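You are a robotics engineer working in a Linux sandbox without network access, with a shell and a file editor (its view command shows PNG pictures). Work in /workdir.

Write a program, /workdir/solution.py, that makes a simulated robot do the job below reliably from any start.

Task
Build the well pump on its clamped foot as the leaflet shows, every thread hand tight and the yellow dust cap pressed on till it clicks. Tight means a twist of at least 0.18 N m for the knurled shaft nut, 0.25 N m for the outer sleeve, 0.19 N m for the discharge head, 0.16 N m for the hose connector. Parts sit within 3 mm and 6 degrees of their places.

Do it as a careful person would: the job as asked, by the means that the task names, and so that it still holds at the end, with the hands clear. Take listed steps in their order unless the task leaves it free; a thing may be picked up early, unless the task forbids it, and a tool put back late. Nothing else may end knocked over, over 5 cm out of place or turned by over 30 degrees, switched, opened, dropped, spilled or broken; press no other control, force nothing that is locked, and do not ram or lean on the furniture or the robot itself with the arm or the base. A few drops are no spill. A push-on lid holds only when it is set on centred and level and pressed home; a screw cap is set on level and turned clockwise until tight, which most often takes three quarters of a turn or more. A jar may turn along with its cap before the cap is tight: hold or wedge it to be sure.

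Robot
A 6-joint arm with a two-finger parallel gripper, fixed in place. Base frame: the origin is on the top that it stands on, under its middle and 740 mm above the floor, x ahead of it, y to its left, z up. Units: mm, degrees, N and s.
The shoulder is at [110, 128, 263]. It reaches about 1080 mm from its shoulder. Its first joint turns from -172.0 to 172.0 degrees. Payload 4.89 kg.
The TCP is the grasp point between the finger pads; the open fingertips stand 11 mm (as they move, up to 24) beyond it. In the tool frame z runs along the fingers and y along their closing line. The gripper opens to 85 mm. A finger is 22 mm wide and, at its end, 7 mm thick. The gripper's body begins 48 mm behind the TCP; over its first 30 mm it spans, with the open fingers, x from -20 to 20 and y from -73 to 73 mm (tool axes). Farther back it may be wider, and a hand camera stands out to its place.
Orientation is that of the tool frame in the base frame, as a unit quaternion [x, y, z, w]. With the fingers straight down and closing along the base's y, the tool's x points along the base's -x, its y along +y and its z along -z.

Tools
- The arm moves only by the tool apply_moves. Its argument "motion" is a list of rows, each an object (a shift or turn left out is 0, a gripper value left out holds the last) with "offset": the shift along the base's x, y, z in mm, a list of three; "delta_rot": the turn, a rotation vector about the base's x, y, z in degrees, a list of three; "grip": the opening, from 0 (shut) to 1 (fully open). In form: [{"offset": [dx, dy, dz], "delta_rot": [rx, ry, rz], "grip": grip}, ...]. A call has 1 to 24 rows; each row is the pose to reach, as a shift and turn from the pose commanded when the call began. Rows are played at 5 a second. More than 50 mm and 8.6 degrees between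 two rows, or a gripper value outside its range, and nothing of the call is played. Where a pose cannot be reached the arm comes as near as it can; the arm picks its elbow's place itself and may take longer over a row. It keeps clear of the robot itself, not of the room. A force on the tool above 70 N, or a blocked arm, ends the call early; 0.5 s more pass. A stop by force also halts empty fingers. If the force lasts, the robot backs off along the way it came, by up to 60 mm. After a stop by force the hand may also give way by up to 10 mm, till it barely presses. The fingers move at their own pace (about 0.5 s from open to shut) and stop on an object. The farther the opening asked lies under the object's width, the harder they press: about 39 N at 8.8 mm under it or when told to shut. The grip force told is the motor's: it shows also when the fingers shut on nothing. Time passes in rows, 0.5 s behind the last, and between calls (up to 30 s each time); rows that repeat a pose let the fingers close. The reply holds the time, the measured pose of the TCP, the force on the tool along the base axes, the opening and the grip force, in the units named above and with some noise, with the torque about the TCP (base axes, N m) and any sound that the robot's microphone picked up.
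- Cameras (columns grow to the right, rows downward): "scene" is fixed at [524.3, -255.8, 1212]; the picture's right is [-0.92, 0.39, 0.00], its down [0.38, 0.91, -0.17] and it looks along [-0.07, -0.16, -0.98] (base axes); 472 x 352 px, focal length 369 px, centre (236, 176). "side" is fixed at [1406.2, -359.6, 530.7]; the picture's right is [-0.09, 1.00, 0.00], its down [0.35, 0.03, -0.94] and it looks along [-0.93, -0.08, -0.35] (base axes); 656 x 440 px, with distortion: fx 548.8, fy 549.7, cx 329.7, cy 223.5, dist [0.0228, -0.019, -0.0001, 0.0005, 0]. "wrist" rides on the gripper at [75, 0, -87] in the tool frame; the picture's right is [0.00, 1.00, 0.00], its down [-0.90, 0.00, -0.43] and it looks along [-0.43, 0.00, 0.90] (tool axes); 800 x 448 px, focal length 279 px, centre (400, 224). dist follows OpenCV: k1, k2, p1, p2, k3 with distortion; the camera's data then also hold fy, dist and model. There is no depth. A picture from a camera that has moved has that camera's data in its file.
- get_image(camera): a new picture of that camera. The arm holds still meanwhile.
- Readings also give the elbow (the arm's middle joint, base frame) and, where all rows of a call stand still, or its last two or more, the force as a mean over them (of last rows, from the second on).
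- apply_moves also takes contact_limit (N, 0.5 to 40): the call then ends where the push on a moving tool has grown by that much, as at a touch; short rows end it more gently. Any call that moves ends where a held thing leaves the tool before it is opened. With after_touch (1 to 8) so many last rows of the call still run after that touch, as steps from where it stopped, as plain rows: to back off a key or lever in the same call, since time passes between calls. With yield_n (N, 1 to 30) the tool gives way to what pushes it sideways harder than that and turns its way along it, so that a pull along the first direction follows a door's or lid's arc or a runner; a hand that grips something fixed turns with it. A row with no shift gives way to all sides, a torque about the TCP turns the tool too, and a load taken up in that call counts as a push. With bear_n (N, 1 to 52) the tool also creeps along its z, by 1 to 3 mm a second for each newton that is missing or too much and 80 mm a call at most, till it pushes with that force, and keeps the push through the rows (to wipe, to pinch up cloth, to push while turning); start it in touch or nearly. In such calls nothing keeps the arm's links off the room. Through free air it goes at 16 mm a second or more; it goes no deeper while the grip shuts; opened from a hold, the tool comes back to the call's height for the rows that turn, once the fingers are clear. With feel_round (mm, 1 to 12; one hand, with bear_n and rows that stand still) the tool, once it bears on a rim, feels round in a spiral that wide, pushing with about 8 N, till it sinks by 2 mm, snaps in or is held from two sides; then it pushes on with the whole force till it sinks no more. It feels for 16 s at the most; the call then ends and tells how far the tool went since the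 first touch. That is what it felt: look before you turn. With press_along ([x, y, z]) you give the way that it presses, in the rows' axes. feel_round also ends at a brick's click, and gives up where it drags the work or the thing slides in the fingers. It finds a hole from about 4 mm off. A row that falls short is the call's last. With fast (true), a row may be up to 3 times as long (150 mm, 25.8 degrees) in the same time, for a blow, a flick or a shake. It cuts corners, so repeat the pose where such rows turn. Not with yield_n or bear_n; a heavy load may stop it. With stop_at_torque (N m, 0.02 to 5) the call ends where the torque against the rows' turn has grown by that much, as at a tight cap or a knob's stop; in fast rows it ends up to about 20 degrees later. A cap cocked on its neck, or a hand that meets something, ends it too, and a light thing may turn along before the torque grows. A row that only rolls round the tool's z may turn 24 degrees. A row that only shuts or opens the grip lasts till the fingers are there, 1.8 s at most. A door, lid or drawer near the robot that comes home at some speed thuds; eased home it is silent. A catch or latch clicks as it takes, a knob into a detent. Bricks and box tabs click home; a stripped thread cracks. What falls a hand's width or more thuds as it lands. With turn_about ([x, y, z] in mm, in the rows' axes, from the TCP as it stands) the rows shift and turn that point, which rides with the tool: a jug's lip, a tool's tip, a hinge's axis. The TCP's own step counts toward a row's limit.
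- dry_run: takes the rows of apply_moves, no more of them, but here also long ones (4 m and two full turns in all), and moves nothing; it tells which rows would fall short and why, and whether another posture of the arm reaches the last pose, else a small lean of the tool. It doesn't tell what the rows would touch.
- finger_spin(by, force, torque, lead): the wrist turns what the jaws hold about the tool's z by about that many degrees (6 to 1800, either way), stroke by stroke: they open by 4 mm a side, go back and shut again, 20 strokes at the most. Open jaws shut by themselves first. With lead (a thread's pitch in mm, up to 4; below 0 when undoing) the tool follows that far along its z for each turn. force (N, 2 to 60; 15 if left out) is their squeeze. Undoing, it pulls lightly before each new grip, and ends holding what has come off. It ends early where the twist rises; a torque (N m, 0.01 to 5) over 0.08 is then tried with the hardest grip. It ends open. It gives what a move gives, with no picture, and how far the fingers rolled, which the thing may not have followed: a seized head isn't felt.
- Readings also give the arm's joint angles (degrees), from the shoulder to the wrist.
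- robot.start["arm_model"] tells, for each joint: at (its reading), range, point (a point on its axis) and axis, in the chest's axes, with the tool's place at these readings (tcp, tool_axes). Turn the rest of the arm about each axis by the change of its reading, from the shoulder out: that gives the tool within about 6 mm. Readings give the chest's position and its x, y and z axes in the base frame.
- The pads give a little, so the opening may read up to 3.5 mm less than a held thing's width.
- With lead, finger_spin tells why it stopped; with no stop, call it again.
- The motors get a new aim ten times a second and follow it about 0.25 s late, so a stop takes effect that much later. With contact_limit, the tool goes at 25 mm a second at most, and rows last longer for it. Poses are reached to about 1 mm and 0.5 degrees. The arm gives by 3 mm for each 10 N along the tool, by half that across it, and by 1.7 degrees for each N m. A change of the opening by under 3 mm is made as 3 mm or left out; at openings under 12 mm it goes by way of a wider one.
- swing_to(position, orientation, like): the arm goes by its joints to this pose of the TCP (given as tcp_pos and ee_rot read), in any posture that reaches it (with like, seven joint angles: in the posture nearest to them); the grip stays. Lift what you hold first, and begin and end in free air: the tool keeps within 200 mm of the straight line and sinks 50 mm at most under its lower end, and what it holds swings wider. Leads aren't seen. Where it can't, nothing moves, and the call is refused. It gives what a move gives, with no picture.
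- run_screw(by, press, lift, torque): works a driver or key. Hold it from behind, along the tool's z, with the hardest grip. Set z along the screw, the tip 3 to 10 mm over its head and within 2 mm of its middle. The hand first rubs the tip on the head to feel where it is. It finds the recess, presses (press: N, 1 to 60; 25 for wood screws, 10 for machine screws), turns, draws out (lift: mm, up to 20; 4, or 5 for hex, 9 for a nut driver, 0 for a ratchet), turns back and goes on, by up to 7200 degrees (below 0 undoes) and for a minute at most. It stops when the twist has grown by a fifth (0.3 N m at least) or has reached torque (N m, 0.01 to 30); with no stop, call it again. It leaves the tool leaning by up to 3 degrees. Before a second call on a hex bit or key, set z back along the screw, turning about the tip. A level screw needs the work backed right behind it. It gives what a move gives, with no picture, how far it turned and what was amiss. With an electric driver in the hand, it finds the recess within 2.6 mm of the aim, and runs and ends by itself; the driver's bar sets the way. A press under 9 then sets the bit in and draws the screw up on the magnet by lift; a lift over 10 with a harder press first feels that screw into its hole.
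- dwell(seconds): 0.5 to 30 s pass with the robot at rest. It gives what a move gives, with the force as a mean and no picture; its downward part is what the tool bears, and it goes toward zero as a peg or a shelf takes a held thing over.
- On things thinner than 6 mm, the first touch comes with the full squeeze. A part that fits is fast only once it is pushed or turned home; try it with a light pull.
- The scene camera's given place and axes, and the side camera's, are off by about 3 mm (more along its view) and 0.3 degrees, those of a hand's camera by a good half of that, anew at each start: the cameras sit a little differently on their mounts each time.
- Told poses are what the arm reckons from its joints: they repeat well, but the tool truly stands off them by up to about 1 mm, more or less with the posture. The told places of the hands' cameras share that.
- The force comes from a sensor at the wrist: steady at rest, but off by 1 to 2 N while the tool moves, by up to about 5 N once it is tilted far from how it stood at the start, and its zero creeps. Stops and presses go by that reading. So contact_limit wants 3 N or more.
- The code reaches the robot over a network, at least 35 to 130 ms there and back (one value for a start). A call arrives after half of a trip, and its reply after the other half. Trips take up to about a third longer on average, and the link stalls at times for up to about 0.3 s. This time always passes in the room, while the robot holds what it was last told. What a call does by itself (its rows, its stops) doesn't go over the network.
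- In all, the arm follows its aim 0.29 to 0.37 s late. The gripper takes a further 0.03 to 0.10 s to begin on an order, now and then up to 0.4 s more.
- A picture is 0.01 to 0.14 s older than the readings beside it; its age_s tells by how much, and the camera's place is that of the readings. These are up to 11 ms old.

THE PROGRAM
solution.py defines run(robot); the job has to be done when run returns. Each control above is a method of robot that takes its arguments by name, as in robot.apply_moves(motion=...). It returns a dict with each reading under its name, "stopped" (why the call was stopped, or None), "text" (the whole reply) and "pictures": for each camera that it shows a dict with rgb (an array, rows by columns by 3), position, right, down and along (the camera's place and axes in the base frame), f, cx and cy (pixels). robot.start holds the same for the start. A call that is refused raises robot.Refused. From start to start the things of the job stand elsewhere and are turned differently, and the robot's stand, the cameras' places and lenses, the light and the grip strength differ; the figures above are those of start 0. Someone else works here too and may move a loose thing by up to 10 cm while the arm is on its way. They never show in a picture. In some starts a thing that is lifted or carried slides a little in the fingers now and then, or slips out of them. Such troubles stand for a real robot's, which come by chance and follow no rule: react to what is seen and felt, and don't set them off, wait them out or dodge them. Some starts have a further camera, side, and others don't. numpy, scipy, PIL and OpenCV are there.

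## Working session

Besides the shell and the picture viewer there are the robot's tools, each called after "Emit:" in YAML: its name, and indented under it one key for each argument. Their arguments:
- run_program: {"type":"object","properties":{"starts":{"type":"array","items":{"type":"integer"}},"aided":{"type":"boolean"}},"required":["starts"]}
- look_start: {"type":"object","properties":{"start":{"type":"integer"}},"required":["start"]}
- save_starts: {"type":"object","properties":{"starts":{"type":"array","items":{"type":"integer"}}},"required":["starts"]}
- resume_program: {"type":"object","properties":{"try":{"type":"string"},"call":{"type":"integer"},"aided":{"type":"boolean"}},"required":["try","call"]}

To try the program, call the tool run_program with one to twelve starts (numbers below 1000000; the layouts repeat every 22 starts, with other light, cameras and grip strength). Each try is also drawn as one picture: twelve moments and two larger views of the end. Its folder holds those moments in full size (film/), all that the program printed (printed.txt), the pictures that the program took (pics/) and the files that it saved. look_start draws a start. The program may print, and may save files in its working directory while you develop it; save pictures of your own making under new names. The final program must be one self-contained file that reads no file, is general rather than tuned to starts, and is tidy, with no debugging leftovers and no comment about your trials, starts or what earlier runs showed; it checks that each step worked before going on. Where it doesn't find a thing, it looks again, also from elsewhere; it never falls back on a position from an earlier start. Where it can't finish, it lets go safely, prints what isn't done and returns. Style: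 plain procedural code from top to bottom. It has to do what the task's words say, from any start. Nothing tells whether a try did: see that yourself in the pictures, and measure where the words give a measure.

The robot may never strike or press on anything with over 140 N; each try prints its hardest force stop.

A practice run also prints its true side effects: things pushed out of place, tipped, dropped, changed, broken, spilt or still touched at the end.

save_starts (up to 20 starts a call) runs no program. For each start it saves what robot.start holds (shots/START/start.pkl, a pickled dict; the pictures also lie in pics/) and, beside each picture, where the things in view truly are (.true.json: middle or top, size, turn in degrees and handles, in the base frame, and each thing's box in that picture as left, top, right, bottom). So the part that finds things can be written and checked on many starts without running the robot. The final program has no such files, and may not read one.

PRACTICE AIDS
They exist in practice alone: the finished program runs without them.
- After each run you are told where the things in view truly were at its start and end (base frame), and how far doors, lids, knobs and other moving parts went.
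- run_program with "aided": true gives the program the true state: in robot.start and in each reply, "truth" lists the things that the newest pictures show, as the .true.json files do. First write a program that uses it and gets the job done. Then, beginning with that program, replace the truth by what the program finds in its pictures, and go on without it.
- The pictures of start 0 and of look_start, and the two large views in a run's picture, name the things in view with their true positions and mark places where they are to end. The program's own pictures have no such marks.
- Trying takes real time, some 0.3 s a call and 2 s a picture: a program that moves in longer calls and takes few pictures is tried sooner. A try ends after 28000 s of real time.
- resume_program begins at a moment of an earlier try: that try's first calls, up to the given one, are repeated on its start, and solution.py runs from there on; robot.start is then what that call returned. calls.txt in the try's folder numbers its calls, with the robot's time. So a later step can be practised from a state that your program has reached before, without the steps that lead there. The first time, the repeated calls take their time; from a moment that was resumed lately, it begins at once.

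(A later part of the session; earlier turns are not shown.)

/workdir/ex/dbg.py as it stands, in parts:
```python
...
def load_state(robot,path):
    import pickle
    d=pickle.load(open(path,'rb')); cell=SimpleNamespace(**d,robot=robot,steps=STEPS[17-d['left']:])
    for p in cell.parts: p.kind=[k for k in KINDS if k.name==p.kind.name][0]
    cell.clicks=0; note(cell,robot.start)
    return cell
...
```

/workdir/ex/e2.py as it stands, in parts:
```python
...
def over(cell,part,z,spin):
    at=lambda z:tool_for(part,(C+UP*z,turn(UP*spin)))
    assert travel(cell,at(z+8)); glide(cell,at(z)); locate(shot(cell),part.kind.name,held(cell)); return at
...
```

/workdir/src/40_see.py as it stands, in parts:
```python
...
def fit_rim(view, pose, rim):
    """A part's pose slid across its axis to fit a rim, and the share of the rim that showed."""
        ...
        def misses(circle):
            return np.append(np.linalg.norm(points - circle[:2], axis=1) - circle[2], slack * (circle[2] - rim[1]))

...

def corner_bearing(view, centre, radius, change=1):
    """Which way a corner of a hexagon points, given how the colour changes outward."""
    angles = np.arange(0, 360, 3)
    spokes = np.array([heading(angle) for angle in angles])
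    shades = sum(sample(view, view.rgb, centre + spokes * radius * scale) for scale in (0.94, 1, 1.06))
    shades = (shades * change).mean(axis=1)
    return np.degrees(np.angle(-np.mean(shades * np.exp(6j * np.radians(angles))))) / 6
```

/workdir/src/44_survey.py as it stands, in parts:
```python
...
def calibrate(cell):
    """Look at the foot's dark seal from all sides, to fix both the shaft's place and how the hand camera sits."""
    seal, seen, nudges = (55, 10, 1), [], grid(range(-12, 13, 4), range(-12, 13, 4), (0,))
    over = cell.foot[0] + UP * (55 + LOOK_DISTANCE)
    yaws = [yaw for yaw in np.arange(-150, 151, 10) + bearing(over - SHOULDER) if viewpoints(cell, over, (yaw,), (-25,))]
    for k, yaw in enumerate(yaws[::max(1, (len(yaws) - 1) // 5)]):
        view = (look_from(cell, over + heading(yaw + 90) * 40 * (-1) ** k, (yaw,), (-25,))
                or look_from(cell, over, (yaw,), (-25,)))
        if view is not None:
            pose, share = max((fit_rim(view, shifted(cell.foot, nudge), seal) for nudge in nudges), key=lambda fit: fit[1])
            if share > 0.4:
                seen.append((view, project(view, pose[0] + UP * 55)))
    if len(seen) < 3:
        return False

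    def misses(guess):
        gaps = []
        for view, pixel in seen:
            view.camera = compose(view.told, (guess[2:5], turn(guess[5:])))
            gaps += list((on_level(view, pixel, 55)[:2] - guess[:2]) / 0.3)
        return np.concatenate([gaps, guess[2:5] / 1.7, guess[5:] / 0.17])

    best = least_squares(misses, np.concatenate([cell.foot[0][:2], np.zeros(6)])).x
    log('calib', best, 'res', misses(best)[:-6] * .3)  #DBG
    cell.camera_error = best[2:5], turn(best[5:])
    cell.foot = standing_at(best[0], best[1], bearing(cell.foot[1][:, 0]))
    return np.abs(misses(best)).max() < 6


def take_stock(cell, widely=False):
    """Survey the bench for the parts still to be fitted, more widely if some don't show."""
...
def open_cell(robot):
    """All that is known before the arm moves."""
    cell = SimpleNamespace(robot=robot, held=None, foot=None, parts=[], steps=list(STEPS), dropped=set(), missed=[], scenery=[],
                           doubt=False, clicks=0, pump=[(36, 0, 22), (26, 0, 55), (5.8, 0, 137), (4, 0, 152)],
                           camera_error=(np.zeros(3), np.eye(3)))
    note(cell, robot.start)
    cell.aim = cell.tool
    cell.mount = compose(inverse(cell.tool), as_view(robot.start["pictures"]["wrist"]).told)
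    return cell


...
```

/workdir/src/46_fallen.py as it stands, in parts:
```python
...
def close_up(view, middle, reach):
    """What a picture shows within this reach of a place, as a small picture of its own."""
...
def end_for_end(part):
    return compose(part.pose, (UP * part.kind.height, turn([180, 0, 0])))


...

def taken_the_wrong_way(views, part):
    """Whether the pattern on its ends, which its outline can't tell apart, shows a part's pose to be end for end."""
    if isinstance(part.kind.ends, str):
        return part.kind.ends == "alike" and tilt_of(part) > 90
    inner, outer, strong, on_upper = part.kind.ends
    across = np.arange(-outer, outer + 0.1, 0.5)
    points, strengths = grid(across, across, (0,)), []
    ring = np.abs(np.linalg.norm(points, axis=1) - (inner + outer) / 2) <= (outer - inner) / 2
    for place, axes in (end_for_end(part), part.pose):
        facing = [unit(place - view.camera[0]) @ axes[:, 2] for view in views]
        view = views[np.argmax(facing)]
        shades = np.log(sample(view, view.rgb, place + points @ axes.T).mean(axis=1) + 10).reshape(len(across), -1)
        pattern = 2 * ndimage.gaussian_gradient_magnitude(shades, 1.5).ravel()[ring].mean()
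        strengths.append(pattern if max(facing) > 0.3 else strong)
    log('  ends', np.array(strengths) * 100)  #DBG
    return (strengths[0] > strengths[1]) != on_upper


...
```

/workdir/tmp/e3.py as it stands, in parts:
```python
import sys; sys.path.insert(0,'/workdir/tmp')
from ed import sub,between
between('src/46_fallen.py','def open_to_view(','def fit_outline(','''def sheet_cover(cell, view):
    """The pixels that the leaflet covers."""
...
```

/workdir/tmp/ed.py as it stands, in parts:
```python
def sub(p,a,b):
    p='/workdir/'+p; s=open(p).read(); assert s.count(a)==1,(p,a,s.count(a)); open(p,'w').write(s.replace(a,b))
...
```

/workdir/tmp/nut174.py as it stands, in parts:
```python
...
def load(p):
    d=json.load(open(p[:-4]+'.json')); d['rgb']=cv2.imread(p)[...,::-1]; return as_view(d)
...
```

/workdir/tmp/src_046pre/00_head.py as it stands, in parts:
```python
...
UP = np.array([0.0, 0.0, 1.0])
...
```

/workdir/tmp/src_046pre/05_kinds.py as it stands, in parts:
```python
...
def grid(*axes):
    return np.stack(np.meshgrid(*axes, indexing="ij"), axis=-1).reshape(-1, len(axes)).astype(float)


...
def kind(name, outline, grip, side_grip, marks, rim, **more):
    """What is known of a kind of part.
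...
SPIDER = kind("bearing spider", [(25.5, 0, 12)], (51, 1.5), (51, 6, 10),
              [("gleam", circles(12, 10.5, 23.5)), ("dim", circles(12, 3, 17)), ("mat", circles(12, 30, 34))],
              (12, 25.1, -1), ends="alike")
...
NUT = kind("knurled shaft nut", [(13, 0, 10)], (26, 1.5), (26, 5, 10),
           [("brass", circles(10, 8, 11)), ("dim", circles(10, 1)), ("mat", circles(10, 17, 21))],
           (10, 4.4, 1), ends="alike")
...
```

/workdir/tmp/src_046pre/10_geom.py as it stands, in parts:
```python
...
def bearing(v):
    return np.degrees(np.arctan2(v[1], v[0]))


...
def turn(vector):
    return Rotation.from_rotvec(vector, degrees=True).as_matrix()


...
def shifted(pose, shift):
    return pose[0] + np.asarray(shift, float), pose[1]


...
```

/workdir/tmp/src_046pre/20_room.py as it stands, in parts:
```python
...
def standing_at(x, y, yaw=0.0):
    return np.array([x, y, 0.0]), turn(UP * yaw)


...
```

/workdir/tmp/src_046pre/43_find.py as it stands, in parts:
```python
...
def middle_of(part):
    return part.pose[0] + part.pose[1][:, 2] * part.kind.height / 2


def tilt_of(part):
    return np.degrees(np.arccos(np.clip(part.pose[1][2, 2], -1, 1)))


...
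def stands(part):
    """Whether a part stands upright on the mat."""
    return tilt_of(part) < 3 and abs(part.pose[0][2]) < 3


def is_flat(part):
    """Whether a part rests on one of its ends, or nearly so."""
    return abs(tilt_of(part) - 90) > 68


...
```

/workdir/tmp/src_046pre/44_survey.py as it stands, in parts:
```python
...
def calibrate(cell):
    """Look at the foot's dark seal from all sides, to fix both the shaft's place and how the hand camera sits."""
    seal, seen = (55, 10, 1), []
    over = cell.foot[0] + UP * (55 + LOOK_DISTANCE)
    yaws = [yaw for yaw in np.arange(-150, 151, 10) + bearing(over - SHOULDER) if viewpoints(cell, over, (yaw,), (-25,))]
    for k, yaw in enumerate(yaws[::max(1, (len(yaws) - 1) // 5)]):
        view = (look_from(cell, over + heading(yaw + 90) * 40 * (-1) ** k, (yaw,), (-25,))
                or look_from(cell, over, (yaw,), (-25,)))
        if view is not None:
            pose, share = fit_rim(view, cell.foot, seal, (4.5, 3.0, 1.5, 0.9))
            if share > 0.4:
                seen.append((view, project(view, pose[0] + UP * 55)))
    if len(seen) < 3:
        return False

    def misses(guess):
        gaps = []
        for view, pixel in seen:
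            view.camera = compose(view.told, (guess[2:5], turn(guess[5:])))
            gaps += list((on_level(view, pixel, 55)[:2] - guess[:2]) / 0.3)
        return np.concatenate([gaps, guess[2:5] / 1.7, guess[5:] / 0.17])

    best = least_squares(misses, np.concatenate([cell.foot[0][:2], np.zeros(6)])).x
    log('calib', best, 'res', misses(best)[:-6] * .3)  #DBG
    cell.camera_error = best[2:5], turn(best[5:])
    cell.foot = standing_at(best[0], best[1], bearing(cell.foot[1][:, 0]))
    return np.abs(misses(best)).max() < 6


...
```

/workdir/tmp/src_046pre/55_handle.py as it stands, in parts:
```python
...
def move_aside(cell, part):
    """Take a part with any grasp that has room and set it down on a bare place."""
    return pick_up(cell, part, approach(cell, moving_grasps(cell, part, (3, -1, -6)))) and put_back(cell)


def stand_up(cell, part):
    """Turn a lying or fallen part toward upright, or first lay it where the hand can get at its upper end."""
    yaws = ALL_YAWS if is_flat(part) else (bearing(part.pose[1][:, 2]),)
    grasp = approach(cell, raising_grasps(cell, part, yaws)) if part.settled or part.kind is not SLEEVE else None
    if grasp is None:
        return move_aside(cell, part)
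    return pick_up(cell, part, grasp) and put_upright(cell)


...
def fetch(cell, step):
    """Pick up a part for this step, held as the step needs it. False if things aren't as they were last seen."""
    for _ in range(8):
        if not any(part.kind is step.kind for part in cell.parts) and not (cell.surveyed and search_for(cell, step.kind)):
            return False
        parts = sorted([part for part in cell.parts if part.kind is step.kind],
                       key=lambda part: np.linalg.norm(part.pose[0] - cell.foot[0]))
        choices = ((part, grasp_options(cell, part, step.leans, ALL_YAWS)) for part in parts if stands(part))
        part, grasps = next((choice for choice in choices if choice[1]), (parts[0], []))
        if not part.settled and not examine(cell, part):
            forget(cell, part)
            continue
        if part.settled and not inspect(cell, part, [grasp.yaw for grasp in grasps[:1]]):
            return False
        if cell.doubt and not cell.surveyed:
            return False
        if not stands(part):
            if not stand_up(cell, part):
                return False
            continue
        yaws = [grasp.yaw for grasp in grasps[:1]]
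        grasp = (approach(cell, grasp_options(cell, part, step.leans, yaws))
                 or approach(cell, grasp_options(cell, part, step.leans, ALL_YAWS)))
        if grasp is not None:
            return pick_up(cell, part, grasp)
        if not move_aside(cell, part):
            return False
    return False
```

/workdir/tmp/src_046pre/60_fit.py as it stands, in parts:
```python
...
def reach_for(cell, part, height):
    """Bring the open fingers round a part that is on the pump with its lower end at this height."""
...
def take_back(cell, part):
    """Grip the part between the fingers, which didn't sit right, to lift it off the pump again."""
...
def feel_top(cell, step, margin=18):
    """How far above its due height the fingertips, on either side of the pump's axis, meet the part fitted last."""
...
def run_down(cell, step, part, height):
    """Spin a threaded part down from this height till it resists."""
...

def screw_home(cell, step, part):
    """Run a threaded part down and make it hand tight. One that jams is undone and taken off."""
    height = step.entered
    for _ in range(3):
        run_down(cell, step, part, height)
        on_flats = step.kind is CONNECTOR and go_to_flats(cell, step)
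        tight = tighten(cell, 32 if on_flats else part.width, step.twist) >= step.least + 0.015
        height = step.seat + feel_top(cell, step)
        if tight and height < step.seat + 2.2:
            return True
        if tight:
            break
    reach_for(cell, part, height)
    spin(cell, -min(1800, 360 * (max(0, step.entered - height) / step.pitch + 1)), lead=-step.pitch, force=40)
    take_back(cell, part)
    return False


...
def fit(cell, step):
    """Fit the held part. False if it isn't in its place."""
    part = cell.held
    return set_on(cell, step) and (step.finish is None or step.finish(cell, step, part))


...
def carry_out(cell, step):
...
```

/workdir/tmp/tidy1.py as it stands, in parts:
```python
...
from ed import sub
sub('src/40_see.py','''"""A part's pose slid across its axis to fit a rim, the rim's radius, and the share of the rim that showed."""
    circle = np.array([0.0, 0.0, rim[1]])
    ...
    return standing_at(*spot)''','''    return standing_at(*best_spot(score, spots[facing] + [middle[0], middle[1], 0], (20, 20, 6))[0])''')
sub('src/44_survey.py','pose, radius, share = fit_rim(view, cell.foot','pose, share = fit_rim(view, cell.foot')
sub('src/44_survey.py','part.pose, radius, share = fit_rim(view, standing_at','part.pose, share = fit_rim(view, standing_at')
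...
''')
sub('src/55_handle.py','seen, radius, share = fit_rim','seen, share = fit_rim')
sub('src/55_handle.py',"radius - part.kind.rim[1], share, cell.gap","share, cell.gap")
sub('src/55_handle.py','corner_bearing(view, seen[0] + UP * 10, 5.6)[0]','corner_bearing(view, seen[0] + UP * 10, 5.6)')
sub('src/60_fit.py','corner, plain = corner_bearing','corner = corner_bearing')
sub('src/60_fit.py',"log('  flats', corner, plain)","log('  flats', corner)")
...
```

```bash
cd /workdir && cat > tmp/e1.py <<'E'
import sys; sys.path.insert(0,'/workdir/tmp')
from ed import *
sub('src/60_fit.py','''    height = step.entered
    for _ in range(3):
        run_down(cell, step, part, height)
''','''    height = step.entered
    if step.kind.ends == "alike" and step.kind.name in cell.dropped and misses_thread(cell, step, part):
        return False
    for _ in range(3):
        run_down(cell, step, part, height)
''')
sub('src/60_fit.py','''def screw_home(cell, step, part):''','''def misses_thread(cell, step, part):
    """Whether a part whose ends look alike has slid to its seat unturned. If so, it is taken off to be turned over."""
    height = step.seat + feel_top(cell, step)
    if height > step.seat + 2:
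        return False
    reach_for(cell, part, height)
    take_back(cell, part)
    cell.wrong_way_up = True
    return True


def screw_home(cell, step, part):''')
sub('src/55_handle.py','''        if not stands(part):
            if not stand_up(cell, part):''','''        if cell.wrong_way_up and stands(part):
            part.pose, part.settled = end_for_end(part), False
        if not stands(part):
            if not stand_up(cell, part):''')
sub('src/55_handle.py','''        return move_aside(cell, part)
    return pick_up''','''        return move_aside(cell, part)
    cell.wrong_way_up = False
    return pick_up''')
sub('src/44_survey.py','''doubt=False, clicks=0, pump=[(36, 0, 22), (26, 0, 55), (5.8, 0, 137), (4, 0, 152)],
                           camera_error''','''doubt=False, wrong_way_up=False, clicks=0, pump=[(36, 0, 22), (26, 0, 55), (5.8, 0, 137), (4, 0, 152)],
                           camera_error''')
E
python3 tmp/e1.py
cat > ex/r174.py <<'E'
def run(robot):
    cell=load_state(robot,'/workdir/runs/046_start174/state11.pkl'); cell.aim=cell.tool; cell.wrong_way_up=False
    cell.dropped.add(NUT.name); cell.steps=cell.steps[:]
    take_stock(cell)
    carry_out(cell,cell.steps[0]); log('DONE')
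    print(' '*3000)
E
./mk < ex/r174.py
```

```text
(no output)
```

Emit:
resume_program:
  try: "046_start174"
  call: 371

```text
start 174: the program ran to its end; ended at 1012 s after 142 calls; force stops 0; side effects: none; picture: runs/048_start174/film.png
truly, at the start (base frame, mm): strainer ring middle [308.0, -297.0, 11.0], turned 27.0 degrees; stage impeller middle [342.0, -661.0, 5.0], turned -86.0 degrees; diffuser bowl middle [410.0, -368.0, 10.0], turned -167.0 degrees; stage impeller middle [418.0, -469.0, 5.0], turned -121.0 degrees; diffuser bowl middle [210.0, -733.0, 10.0], turned 109.0 degrees; stage impeller middle [182.0, -445.0, 5.0], turned 105.0 degrees; diffuser bowl middle [175.0, -863.0, 10.0], turned -132.0 degrees; stage impeller middle [428.0, -668.0, 5.0], turned 44.0 degrees; diffuser bowl middle [307.0, -575.0, 10.0], turned 7.0 degrees; bearing spider middle [153.0, -573.0, 6.0], turned -179.0 degrees; shaft bush middle [273.0, -756.0, 9.0], turned -22.0 degrees; valve poppet middle [325.0, -200.0, 16.0], turned -129.0 degrees; knurled shaft nut middle [360.0, -84.0, 5.0], turned -139.0 degrees; outer sleeve middle [469.0, -247.0, 29.0], turned 69.0 degrees; discharge head middle [73.0, -333.0, 17.0], turned -124.0 degrees; hose connector middle [381.0, -580.0, 16.0], turned -158.0 degrees
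truly, at the end (base frame, mm): strainer ring middle [299.0, -410.0, 33.0], turned -108.0 degrees; diffuser bowl middle [300.0, -410.0, 64.0], turned 177.0 degrees; diffuser bowl middle [299.0, -410.0, 98.0], turned 77.0 degrees; diffuser bowl middle [300.0, -410.0, 115.0], turned 165.0 degrees; diffuser bowl middle [300.0, -410.0, 81.0], turned 5.0 degrees; bearing spider middle [300.0, -410.0, 128.0], turned -170.0 degrees; shaft bush middle [300.0, -410.0, 134.0], turned -28.0 degrees; valve poppet middle [325.0, -200.0, 16.0], turned -129.0 degrees; knurled shaft nut middle [300.0, -410.0, 147.0], turned 113.0 degrees; outer sleeve middle [469.0, -247.0, 29.0], turned 69.0 degrees; discharge head middle [73.0, -333.0, 17.0], turned -124.0 degrees; hose connector middle [381.0, -580.0, 16.0], turned -158.0 degrees; dust cap middle [289.0, -76.0, 8.0], turned -162.0 degrees; leaflet middle [-29.0, -681.0, 133.0], turned 86.0 degrees
```

```bash
cd /workdir && ./mkfinal >/dev/null; ./pr 048_start174 170 | grep -v "^dry" | grep -vE "^candidate|^  fitted|^no route" | head -60
```

```text
6 nut 0.99/-1 pop 0.95/-1 sle 0.95/-1 hea 0.88/-1 cap 0.87/-1 con 0.85/-1
EXAMINED knurled shaft nut [ 337.69 -256.79    5.  ] tilt 0.0 low 0.0 match 0.87 4
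rim [ 0.09 -0.62 -5.  ] 1.0
PICK [ 337.78 -257.41   25.2 ] 300.0 0.0 19.91
  picking knurled shaft nut [ 337.78 -257.41    0.  ]
  grip [-1.3  -0.41  0.  ] 0.92 26.0 40.8 y -0.12
   L4 t 710.9 [301.0, -409.6, 176.6] F [-0.2, -0.8, 1.5] g 11.6 0.1 TOUCH 
  top 0.9
RETRY
PUT [458.79  12.31   0.  ] 26.81 tilt 0.11
   L5 t 725.0 part [158.4 422.6   1. ] F [-0.1, -0.4, 0.1] g 26.0 40.7 TOUCH 
rim [-1.28 -0.14 -5.03] 0.93
PICK [469.17   7.92  21.49] 340.0 -65.0 4.98
  picking knurled shaft nut [457.5   12.17  10.  ]
PUT [458.79  12.31   0.  ] 22.17 tilt 70.2
   L5 t 753.9 part [155.2 425.5  16.8] F [-0.3, -0.2, 0.7] g 26.0 40.6 TOUCH 
EXAMINED knurled shaft nut [450.11  21.56   5.  ] tilt 0.0 low -0.0 match 0.91 4
rim [-0.26 -0.7  -5.  ] 0.81
PICK [449.85  20.86  25.2 ] 340.0 0.0 19.93
  picking knurled shaft nut [449.85  20.86   0.  ]
  grip [-0.76 -0.73  0.  ] 0.85 26.0 40.6 y -0.45
   L6 t 798.3 part [ -0.1  -0.3 151. ] F [-0.9, 0.8, 0.6] g 26.0 40.6 TOUCH 
   L4 t 803.3 [300.8, -411.0, 184.0] F [-0.2, -0.5, 2.1] g 11.6 0.0 TOUCH 
  top 8.3
   spin t 856.9 [300.7, -408.7, 172.9] F [-0.1, -0.4, 0.7] g 38.8 0.1  ['fingers rolled: 720.0']
   spin t 909.2 [300.5, -409.5, 171.2] F [-0.2, 0.0, 0.9] g 38.8 0.1  ['fingers rolled: 720.0']
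   spin t 962.4 [300.3, -409.3, 168.4] F [0.2, -0.7, 0.4] g 38.8 0.1  ['fingers rolled: 720.0']
   spin t 976.9 [301.1, -410.2, 168.2] F [-0.2, -0.2, 0.8] g 38.8 0.0 TWIST ['fingers rolled: 29.0']
  twist [0.1  0.17 0.18 0.15 0.14 0.18 0.14 0.22 0.21 0.15 0.18 0.21 0.15 0.27 0.28 0.23 0.28 0.29 0.25] 0.27 0.0 26.0
   L4 t 1010.5 [300.2, -410.6, 176.3] F [0.0, -0.1, 2.4] g 11.6 0.0 TOUCH 
  top 0.6
DONE
```

```bash
cd /workdir && cat > tmp/tl.py <<'E'
import glob,re,collections
R=collections.defaultdict(list)
for f in sorted(glob.glob('runs/0*/printed.txt')):
    L=open(f).read().split('\n');n=-1
    for i,l in enumerate(L):
        if l.startswith('EXAMINED'):
            m=re.match(r'EXAMINED (.*?) \[.*tilt ([\d.]+)',l)
            if m and L[i+1].startswith('   truth'): R[m.group(1)].append('%s:%.0f/%s'%(f.split('/')[1].replace('_start','.'),float(m.group(2)),L[i+1].split()[-1]))
for k in ('strainer ring','bearing spider','knurled shaft nut','outer sleeve','diffuser bowl'): print(k,*R[k][-26:],'\n')
E
python3 tmp/tl.py; grep -l "LOST \(strainer\|bearing\)" runs/0*/printed.txt | tr '\n' ' '
```

```text
strainer ring 037.3:0/0 037.7:0/0 045.1:0/0 045.10:0/0 045.10:0/0 045.13:0/0 045.15:0/0 045.17:0/0 045.6:0/0 045.8:0/0 

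bearing spider 036.21:0/0 036.3:0/0 036.5:0/0 037.19:0/0 045.1:0/0 045.13:0/0 045.15:36/140 045.15:37/140 045.15:0/180 045.17:0/0 

knurled shaft nut 036.12:0/0 036.20:0/0 045.13:0/0 045.4:0/0 045.6:0/0 045.8:0/0 

outer sleeve 036.12:90/90 036.12:90/90 036.12:90/90 036.12:90/90 036.12:90/90 036.12:90/90 036.12:90/90 036.3:34/0 036.3:34/0 036.3:36/0 036.3:31/0 036.3:35/0 036.3:32/0 036.3:35/0 036.3:31/0 036.3:35/0 036.3:31/0 036.3:36/0 036.3:32/0 

diffuser bowl 036.21:166/159 036.21:166/159 036.21:0/0 036.3:0/0 036.3:0/0 036.5:0/0 037.19:0/0 037.19:0/0 037.19:0/0 037.7:0/0 037.7:0/0 037.7:0/0 037.7:0/0 037.7:0/0 045.10:0/0 045.17:0/0 045.4:0/0 045.6:0/0 045.8:0/0 

runs/029_start1/printed.txt runs/036_start12/printed.txt runs/036_start19/printed.txt runs/036_start21/printed.txt runs/036_start3/printed.txt runs/036_start5/printed.txt runs/037_start3/printed.txt runs/037_start7/printed.txt runs/038_start107/printed.txt runs/039_start124/printed.txt runs/039_start131/printed.txt runs/041_start136/printed.txt runs/041_start139/printed.txt runs/043_start140/printed.txt runs/043_start166/printed.txt runs/044_start160/printed.txt runs/045_start1/printed.txt runs/045_start10/printed.txt runs/045_start13/printed.txt runs/045_start15/printed.txt runs/045_start17/printed.txt runs/045_start6/printed.txt runs/045_start8/printed.txt 
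```

```bash
cd /workdir && cat > tmp/spi.py <<'E'
import sys,glob,pickle,numpy as np,cv2
from types import SimpleNamespace as NS
exec(''.join(l for f in sorted(glob.glob('src/*.py')) for l in open(f) if '#DBG' not in l))
def looks(p):
    out=[];f=open(p,'rb')
    while True:
        try: out.append(pickle.load(f))
        except EOFError: return out
rows=[]
for run,name,idx in (('045_start15','bearing spider',-1),('045_start17','bearing spider',-1),('045_start13','bearing spider',-1),('045_start8','strainer ring',-1)):
    l=[l for l in looks('runs/%s/looks.pkl'%run) if l['name']==name][idx]
    a=[]
    for v in l['views']:
        v=NS(**{**vars(v),'rgb':v.rgb.astype(np.float32)}); v.open=np.ones(v.rgb.shape[:2],bool)
        c=close_up(v,l['middle']*[1,1,0]+UP*7,40)
        a.append(cv2.resize(np.clip(c.rgb*1.25,0,255).astype(np.uint8),(260,260),interpolation=cv2.INTER_CUBIC))
    a+=[np.zeros_like(a[0])]*(4-len(a)); rows.append(np.hstack(a))
cv2.imwrite('tmp/v.png',np.vstack(rows)[...,::-1])
E
python3 tmp/spi.py
```

```text
(no output)
```

View /workdir/tmp/v.png

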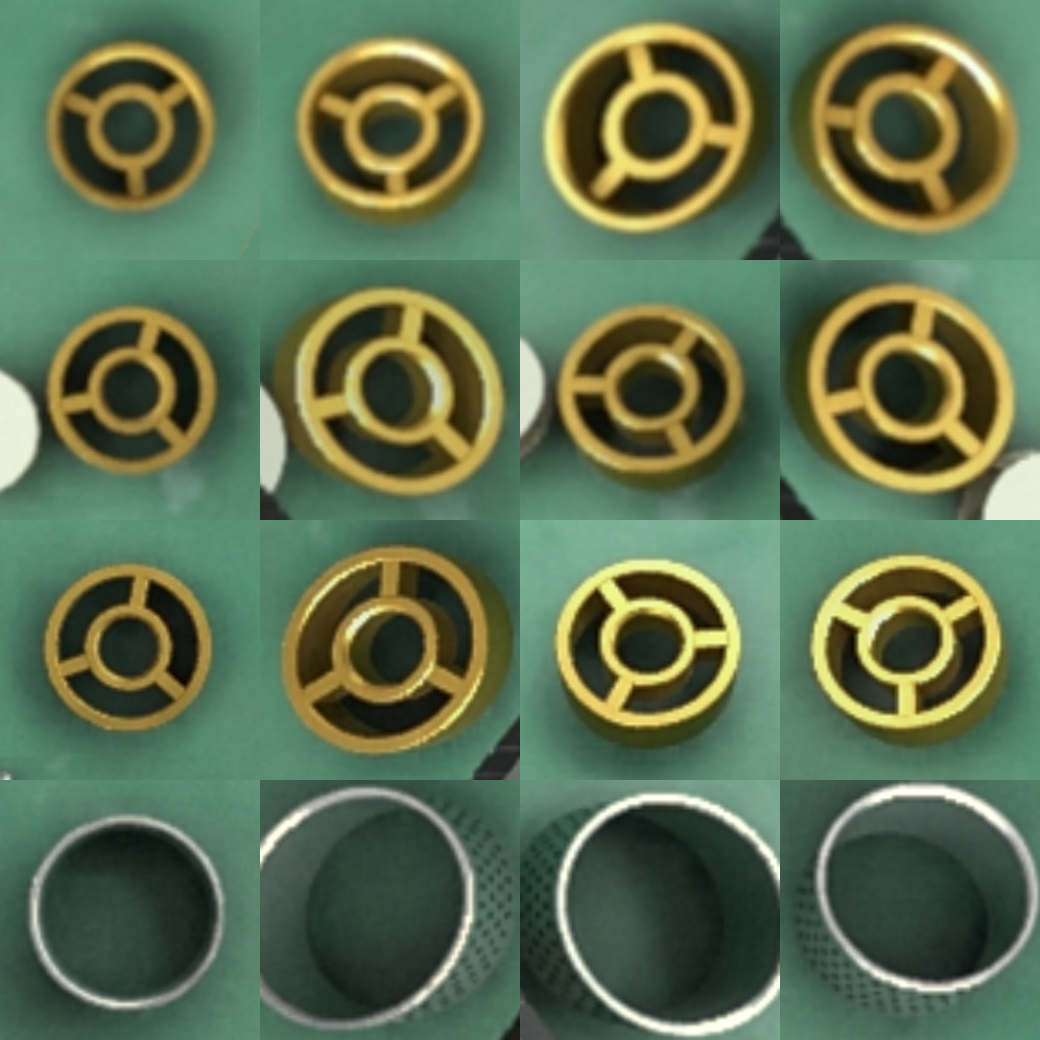

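```bash
cd /workdir && cat > tmp/spi2.py <<'E'
import sys,glob,pickle,numpy as np,cv2
from types import SimpleNamespace as NS
exec(''.join(l for f in sorted(glob.glob('src/*.py')) for l in open(f) if '#DBG' not in l))
def looks(p):
    out=[];f=open(p,'rb')
    while True:
        try: out.append(pickle.load(f))
        except EOFError: return out
for p in sorted(glob.glob('runs/0*/looks.pkl')):
  for n,l in enumerate(looks(p)):
    if l['name']!='bearing spider' or len(l['views'])<3: continue
    V=[NS(**{**vars(v),'rgb':v.rgb.astype(np.float32)}) for v in l['views']]
    top=max((fit_rim(V[0],standing_at(*(l['middle']+d)[:2]),SPIDER.rim) for d in grid((-8,-4,0,4,8),(-8,-4,0,4,8),(0,))),key=lambda f:f[1])
    if top[1]<0.6: continue
    s='%s:%d'%(p.split('/')[1],n)
    for v in V[1:]:
        rim,a=fit_rim(v,top[0],SPIDER.rim)
        look=(rim[0]+UP*12-v.camera[0]); slant=look[:2]/-look[2]
        hub,b=fit_rim(v,rim,(12,12.3,-1))
        s+=' | %.1f (%.2f %.2f)'%(-((hub[0]-rim[0])[:2]@slant)/(slant@slant),a,b)
    print(s)
E
python3 tmp/spi2.py
```

```text
034_start19:0 | -0.2 (0.97 0.86) | -0.2 (0.94 0.85)
034_start2:0 | -0.0 (0.94 0.86) | 0.0 (0.92 0.88)
034_start20:0 | -0.1 (0.96 0.88) | -0.1 (0.93 0.86)
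034_start21:0 | -0.1 (0.96 0.82) | -0.3 (0.96 0.85)
035_start19:0 | -0.3 (0.96 0.88) | -0.1 (0.97 0.83)
035_start19:1 | 3.1 (0.99 0.88) | 3.2 (0.94 0.88)
035_start2:0 | -0.2 (1.00 0.88) | -0.1 (0.94 0.88)
035_start2:17 | -0.2 (1.00 0.85) | -0.2 (0.97 0.89)
035_start20:0 | -0.1 (0.96 0.88) | -0.0 (0.93 0.90)
035_start20:1 | 3.2 (0.86 0.85) | 3.2 (0.92 0.82)
035_start21:0 | 0.0 (0.90 0.86) | -0.4 (0.97 0.86)
036_start21:10 | 0.1 (0.88 0.92) | 0.2 (0.86 0.78) | -0.4 (0.93 0.86)
036_start3:53 | 0.2 (0.78 0.82) | -0.2 (0.92 0.86) | 0.0 (0.92 0.90)
036_start5:4 | 0.4 (0.78 0.79) | -0.0 (0.85 0.85) | -0.3 (0.90 0.89)
037_start19:4 | 0.2 (0.79 0.90) | -0.2 (0.97 0.86) | 0.0 (0.92 0.88)
038_start107:0 | 1.4 (0.82 0.65) | -0.1 (0.86 0.85) | 0.1 (0.86 0.86)
039_start124:0 | -0.1 (0.93 0.85) | -0.2 (0.82 0.89) | -0.2 (0.85 0.89)
039_start131:1 | 0.0 (0.82 0.89) | -0.0 (0.76 0.86) | -0.3 (0.99 0.85)
043_start140:2 | -0.0 (0.86 0.82) | -0.2 (0.94 0.88) | 0.0 (0.89 0.85)
043_start166:0 | 0.1 (0.74 0.71) | -0.2 (0.96 0.89) | 0.1 (0.88 0.93)
045_start1:75 | 1.3 (0.72 0.53) | -0.2 (0.99 0.86) | -0.0 (0.92 0.86)
045_start13:1 | 0.1 (0.83 0.82) | -0.1 (0.93 0.88) | -0.1 (0.82 0.83)
045_start15:5 | 1.9 (0.61 0.89) | 3.1 (0.93 0.89) | 2.7 (0.67 0.82)
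045_start17:1 | 0.0 (0.86 0.93) | -0.3 (0.85 0.85) | -0.1 (0.97 0.85)
045_start8:8 | 1.6 (0.67 0.83) | 3.3 (1.00 0.85) | 3.3 (0.79 0.81)
```

```bash
cd /workdir && cat > tmp/e1.py <<'E'
import sys; sys.path.insert(0,'/workdir/tmp')
from ed import *
sub('src/40_see.py','''def corner_bearing(''','''def seek_rim(view, pose, rim):
    """The best fit of a rim from trial places all round a rough pose."""
    nudges = grid(range(-12, 13, 4), range(-12, 13, 4), (0,))
    return max((fit_rim(view, shifted(pose, nudge), rim) for nudge in nudges), key=lambda fit: fit[1])


def corner_bearing(''')
sub('src/44_survey.py','''            pose, share = max((fit_rim(view, shifted(cell.foot, nudge), seal) for nudge in nudges), key=lambda fit: fit[1])
            if share > 0.4:''','''            pose, share = seek_rim(view, cell.foot, seal)
            if share > 0.55:''')
sub('src/44_survey.py','''    seal, seen, nudges = (55, 10, 1), [], grid(range(-12, 13, 4), range(-12, 13, 4), (0,))
''','''    seal, seen = (55, 10, 1), []
''')
sub('src/44_survey.py','''    cell.camera_error = best[2:5], turn(best[5:])
    cell.foot = standing_at(best[0], best[1], bearing(cell.foot[1][:, 0]))
    return np.abs(misses(best)).max() < 6
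''','''    if np.abs(misses(best)[:-6]).max() > 3.5:
        return False
    cell.camera_error = best[2:5], turn(best[5:])
    cell.foot = standing_at(best[0], best[1], bearing(cell.foot[1][:, 0]))
    return True
''')
sub('src/46_fallen.py','''def taken_the_wrong_way(views, part):
    """Whether the pattern on its ends, which its outline can't tell apart, shows a part's pose to be end for end."""
''','''def hub_is_sunk(views, spider):
    """Whether a level spider shows its underside, where the hub lies below the rim: slanting views shift the two apart."""
    depths = []
    for view in views:
        rim = seek_rim(view, standing_at(*middle_of(spider)[:2]), SPIDER.rim)[0]
        sight = rim[0] + UP * SPIDER.height - view.camera[0]
        slant = sight * [1, 1, 0] / sight[2]
        if np.linalg.norm(slant) > 0.3:
            hub = fit_rim(view, rim, (SPIDER.height, 12.3, -1))[0]
            depths.append((hub[0] - rim[0]) @ slant / (slant @ slant))
    log('  hub', np.array(depths))  #DBG
    return len(depths) > 0 and np.median(depths) > 1.6


def taken_the_wrong_way(views, part):
    """Whether the look of its ends, which its outline can't tell apart, shows a part's pose to be end for end."""
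    if part.kind is SPIDER and is_flat(part):
        return hub_is_sunk(views, part) != (tilt_of(part) > 90)
''')
E
python3 tmp/e1.py; cat > tmp/spi3.py <<'E'
import sys,glob,pickle,numpy as np,cv2
from types import SimpleNamespace as NS
np.set_printoptions(precision=1,suppress=True)
log=lambda *a: print(*a,end=' ')
exec(''.join(l for f in sorted(glob.glob('src/*.py')) for l in open(f)))
def looks(p):
    out=[];f=open(p,'rb')
    while True:
        try: out.append(pickle.load(f))
        except EOFError: return out
for p in sorted(glob.glob('runs/0[34]*/looks.pkl')):
  for n,l in enumerate(looks(p)):
    if l['name']!='bearing spider' or len(l['views'])<4: continue
    V=[NS(**{**vars(v),'rgb':v.rgb.astype(np.float32)}) for v in l['views']]
    print(p.split('/')[1],n,hub_is_sunk(V,NS(kind=SPIDER,pose=standing_at(*l['middle'][:2]))))
E
python3 tmp/spi3.py; grep -h "^calib" runs/0[34]*/printed.txt | python3 -c "
import sys,re,numpy as np
R=[np.array(re.search(r'res \[([^\]]*)',l).group(1).split(),float) for l in sys.stdin if 'res [' in l]
print(len(R),sorted([(round(float(np.abs(r).max()),2),len(r)//2) for r in R])[-14:]); import collections; print(collections.Counter(len(r)//2 for r in R))"
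```

```text
  hub [ 0.1  0.2 -0.4] 036_start21 10 False
  hub [ 0.1 -0.2 -0. ] 036_start3 53 False
  hub [ 0.4 -0.1 -0.3] 036_start5 4 False
  hub [ 0.2 -0.2  0. ] 037_start19 4 False
  hub [1.4 0.3 0. ] 038_start107 0 False
  hub [-0.1 -0.2 -0.1] 039_start124 0 False
  hub [-0.2  0.1 -0.2] 039_start131 1 False
  hub [-0.1 -0.2  0. ] 043_start140 2 False
  hub [ 0.2 -0.3  0. ] 043_start166 0 False
  hub [ 1.6 -0.2  0. ] 045_start1 75 False
  hub [-0.  -0.1 -0.2] 045_start13 1 False
  hub [-6.  -1.9 -7.1] 045_start15 3 False
  hub [-6.1 -5.2 -5. ] 045_start15 4 False
  hub [3.6 3.  2.6] 045_start15 5 True
  hub [ 0.1 -0.3 -0.1] 045_start17 1 False
  hub [2.9 3.3 3.5] 045_start8 8 True
122 [(0.31, 6), (0.31, 6), (0.32, 6), (0.32, 6), (0.32, 6), (0.32, 6), (0.33, 6), (0.33, 6), (0.38, 6), (0.4, 6), (0.41, 6), (0.42, 6), (0.47, 5), (1.73, 3)]
Counter({6: 92, 4: 15, 5: 9, 3: 6})
```

```bash
cd /workdir && ./pr 046_start164 170 | grep -v "^dry" | grep -B8 -A8 -m1 "LOST"; echo ----; ./pr 046_start164 170 | grep -B12 -m1 "RETRY" | tail -14; echo; for f in runs/0{38,39,41,43,44,46}_*/printed.txt; do grep -H "held thing left" $f; done | sed -e 's/runs.//; s/.printed.txt: *//; s/F \[.*\] g/g/; s/the held thing left the tool//; s/_start/./' | cut -c1-90
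```

```text
  grip [-0.61  0.66  0.  ] 0.97 50.8 40.9 y 0.25
   L6 t 168.5 part [ 0.7 -0.2 54.2] F [0.0, 0.3, 0.8] g 50.8 40.5 TOUCH 
== DONE 3 t 171.7
rim [ 0.67 -0.61 -5.25] 0.97
PICK [ 697.38 -221.45   26.58] 330.0 -25.0 19.99
  picking stage impeller [ 691.64 -218.13    0.  ]
  grip [-0.56 -0.88  0.  ] 0.81 39.6 40.4 y -0.24
    t 188.5 part [ -0.4  -0.2 167.8] F [0.2, 0.8, -0.1] g 28.4 0.1 the held thing left the tool 
LOST OVER PUMP False stage impeller
  top -4.52
RETRY
13 nut 1.00/-1 hea 0.99/-1 bus 0.98/-1 spi 0.97/-1 cap 0.96/-1 imp 0.96/-1 imp 0.95/-1 pop 0.95/-1 bow 0.94/-1 sle 0.91/-1 bow 0.91/-1 bow 0.89/-1 con 0.85/-1
13 hea 1.00/-1 bus 1.00/-1 sle 1.00/-1 nut 1.00/-1 pop 1.00/-1 imp 1.00/-1 imp 1.00/-1 cap 0.99/-1 spi 0.98/-1 bow 0.97/-1 bow 0.97/-1 bow 0.96/-1 con 0.85/-1
  fitted [ 632.06 -449.98    5.27] 179.95
  ends [7.   0.43]
EXAMINED stage impeller [ 632.06 -449.98    5.25] tilt 0.0 low -0.0 match 0.92 4
rim [-0.52  0.19 -5.25] 0.97
----
PICK [ 400.77 -273.89   26.51] 290.0 -25.0 19.76
  picking diffuser bowl [ 398.76 -268.35    0.  ]
  grip [-0.61  0.66  0.  ] 0.97 50.8 40.9 y 0.25
   L6 t 168.5 part [ 0.7 -0.2 54.2] F [0.0, 0.3, 0.8] g 50.8 40.5 TOUCH 
== DONE 3 t 171.7
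rim [ 0.67 -0.61 -5.25] 0.97
PICK [ 697.38 -221.45   26.58] 330.0 -25.0 19.99
  picking stage impeller [ 691.64 -218.13    0.  ]
  grip [-0.56 -0.88  0.  ] 0.81 39.6 40.4 y -0.24
    t 188.5 part [ -0.4  -0.2 167.8] F [0.2, 0.8, -0.1] g 28.4 0.1 the held thing left the tool 
LOST OVER PUMP False stage impeller
  top -4.52
RETRY

038.107t 408.4 part [  77.  -134.7  169.6] g 39.1 0.0  ['heard: thud']
038.107t 788.4 part [ 149.6 -140.9  188.8] g 46.5 0.1  ['heard: thud']
038.107t 1034.2 part [-221.3  -27.1  176.4] g 30.4 0.1  
038.112t 464.6 part [105.8 -92.  171.5] g 14.4 0.0  ['heard: thud']
038.114t 303.0 part [  35.3 -407.8  108.5] g 28.4 0.2  
038.114t 599.3 part [ -29.6 -212.1  190.7] g 12.0 0.0  ['heard: thud']
038.115t 899.4 part [258.  -31.2  49.7] g 30.4 0.2  
038.115t 1137.9 part [208.9 153.5  32.1] g 9.1 0.1  ['heard: thud']
038.116t 1346.6 part [233.6 144.4  70.9] g 8.4 0.0  
038.117t 279.6 [298.2, -412.0, 149.7] g 20.3 0.0  
038.117t 366.8 part [  67.5 -277.9  124.3] g 38.8 0.0  
039.119t 1102.3 part [-135.3  -74.4  180.6] g 8.7 0.1  
039.123t 1200.3 part [159.7 205.8  49.6] g 8.8 0.1  
039.124t 417.1 part [ 137.6 -500.8   49.2] g 39.1 0.2  
039.126t 599.0 part [ 72.3 163.3  50.5] g 14.1 0.0  
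039.127{'contact_limit': 10} t 515.1 part [  0.5   0.2 130.6] g 11.5 0.3  
039.131t 120.2 part [104.9 -86.4  58.1] g 46.4 0.1  
039.131t 503.5 part [  74.6 -147.4  106.2] g 39.2 0.0  ['heard: thud']
041.136t 82.5 part [ 176.4 -162.9   49.6] g 46.1 0.0  
041.136t 426.4 part [ 107.2 -490.9   49.9] g 28.5 0.1  
041.136t 876.0 part [-170.6  139.8  194. ] g 46.1 0.0  
041.137t 933.9 part [260.7 -36.4  50.2] g 30.4 0.2  
041.139t 91.5 part [  90.1 -198.9   49.4] g 46.1 0.0  
041.139t 821.0 part [  -4.  -248.8   50.5] g 46.4 0.1  
043.140t 355.9 part [ 352.3 -217.    48.8] g 39.1 0.0  
043.140t 560.1 part [ 65.9 -34.  203. ] g 39.1 0.0  
043.140t 1281.5 part [ 117.8 -173.5  151.9] g 9.2 0.2  
043.145t 447.3 part [ 67.6 -64.8 168.4] g 12.0 0.1  ['heard: thud']
043.145t 694.4 [342.9, -473.0, 34.0] g 6.8 0.1  
043.145bad grip t 694.4 [342.9, -473.0, 34.0] g 6.8 0.1  
043.146t 249.4 part [ 44.5 -46.8 190.5] g 28.4 0.1  ['heard: thud']
043.149t 1197.6 part [210.2 153.6  49.6] g 8.5 0.1  
043.166t 738.5 part [ 13.9 -71.1 217.5] g 39.1 0.1  ['heard: thud']
044.152t 159.5 [299.3, -412.4, 139.6] g 20.0 0.2  
044.156t 906.7 part [-188.6   31.8   50. ] g 30.3 0.1  
044.160t 97.1 part [ 97.6 -60.4  49.6] g 46.0 0.1  
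044.160t 1426.8 part [-239.3 -261.    30.4] g 46.4 0.1  
044.160t 2458.1 part [-242.5 -265.9   61.7] g 46.4 0.1  
044.160t 2790.3 part [-242.6 -263.2   62. ] g 46.4 0.1  
044.160t 3082.1 part [-242.2 -266.9   60.3] g 46.4 0.1  
046.164t 188.5 part [ -0.4  -0.2 167.8] g 28.4 0.1  
046.165t 174.9 [300.4, -411.6, 148.1] g 20.3 0.1  
046.167t 867.2 part [ 146.6 -235.6   49.1] g 46.1 0.1  
046.167t 1079.4 part [125.8 112.3 158.4] g 30.4 0.0  ['heard: thud']
046.168t 192.6 part [ 161.4 -106.3   49.8] g 28.6 0.0  
046.174t 544.3 part [ 32.3  50.8 196.4] g 14.4 0.1  ['heard: thud']
046.174t 1307.3 part [169.9 330.  108.6] g 14.0 0.0  ['heard: thud']
046.174t 2779.7 part [166.7 342.4 226.1] g 13.6 0.1  ['heard: thud']
046.175t 255.6 part [129.7   8.  154.6] g 39.2 0.0  
046.175t 912.3 part [-91.2 -48.4  49.7] g 13.6 0.0  
```

```bash
cd /workdir && ./mkfinal tmp/final.py && cp -r src tmp/src_049 && ./mk < ex/plain.py
```

```text
undefined set()
unused top ['run'] []
 unused in viewpoints {'score'}
 unused in bulk_of {'high', 'low'}
lines 1847 longest 130
```

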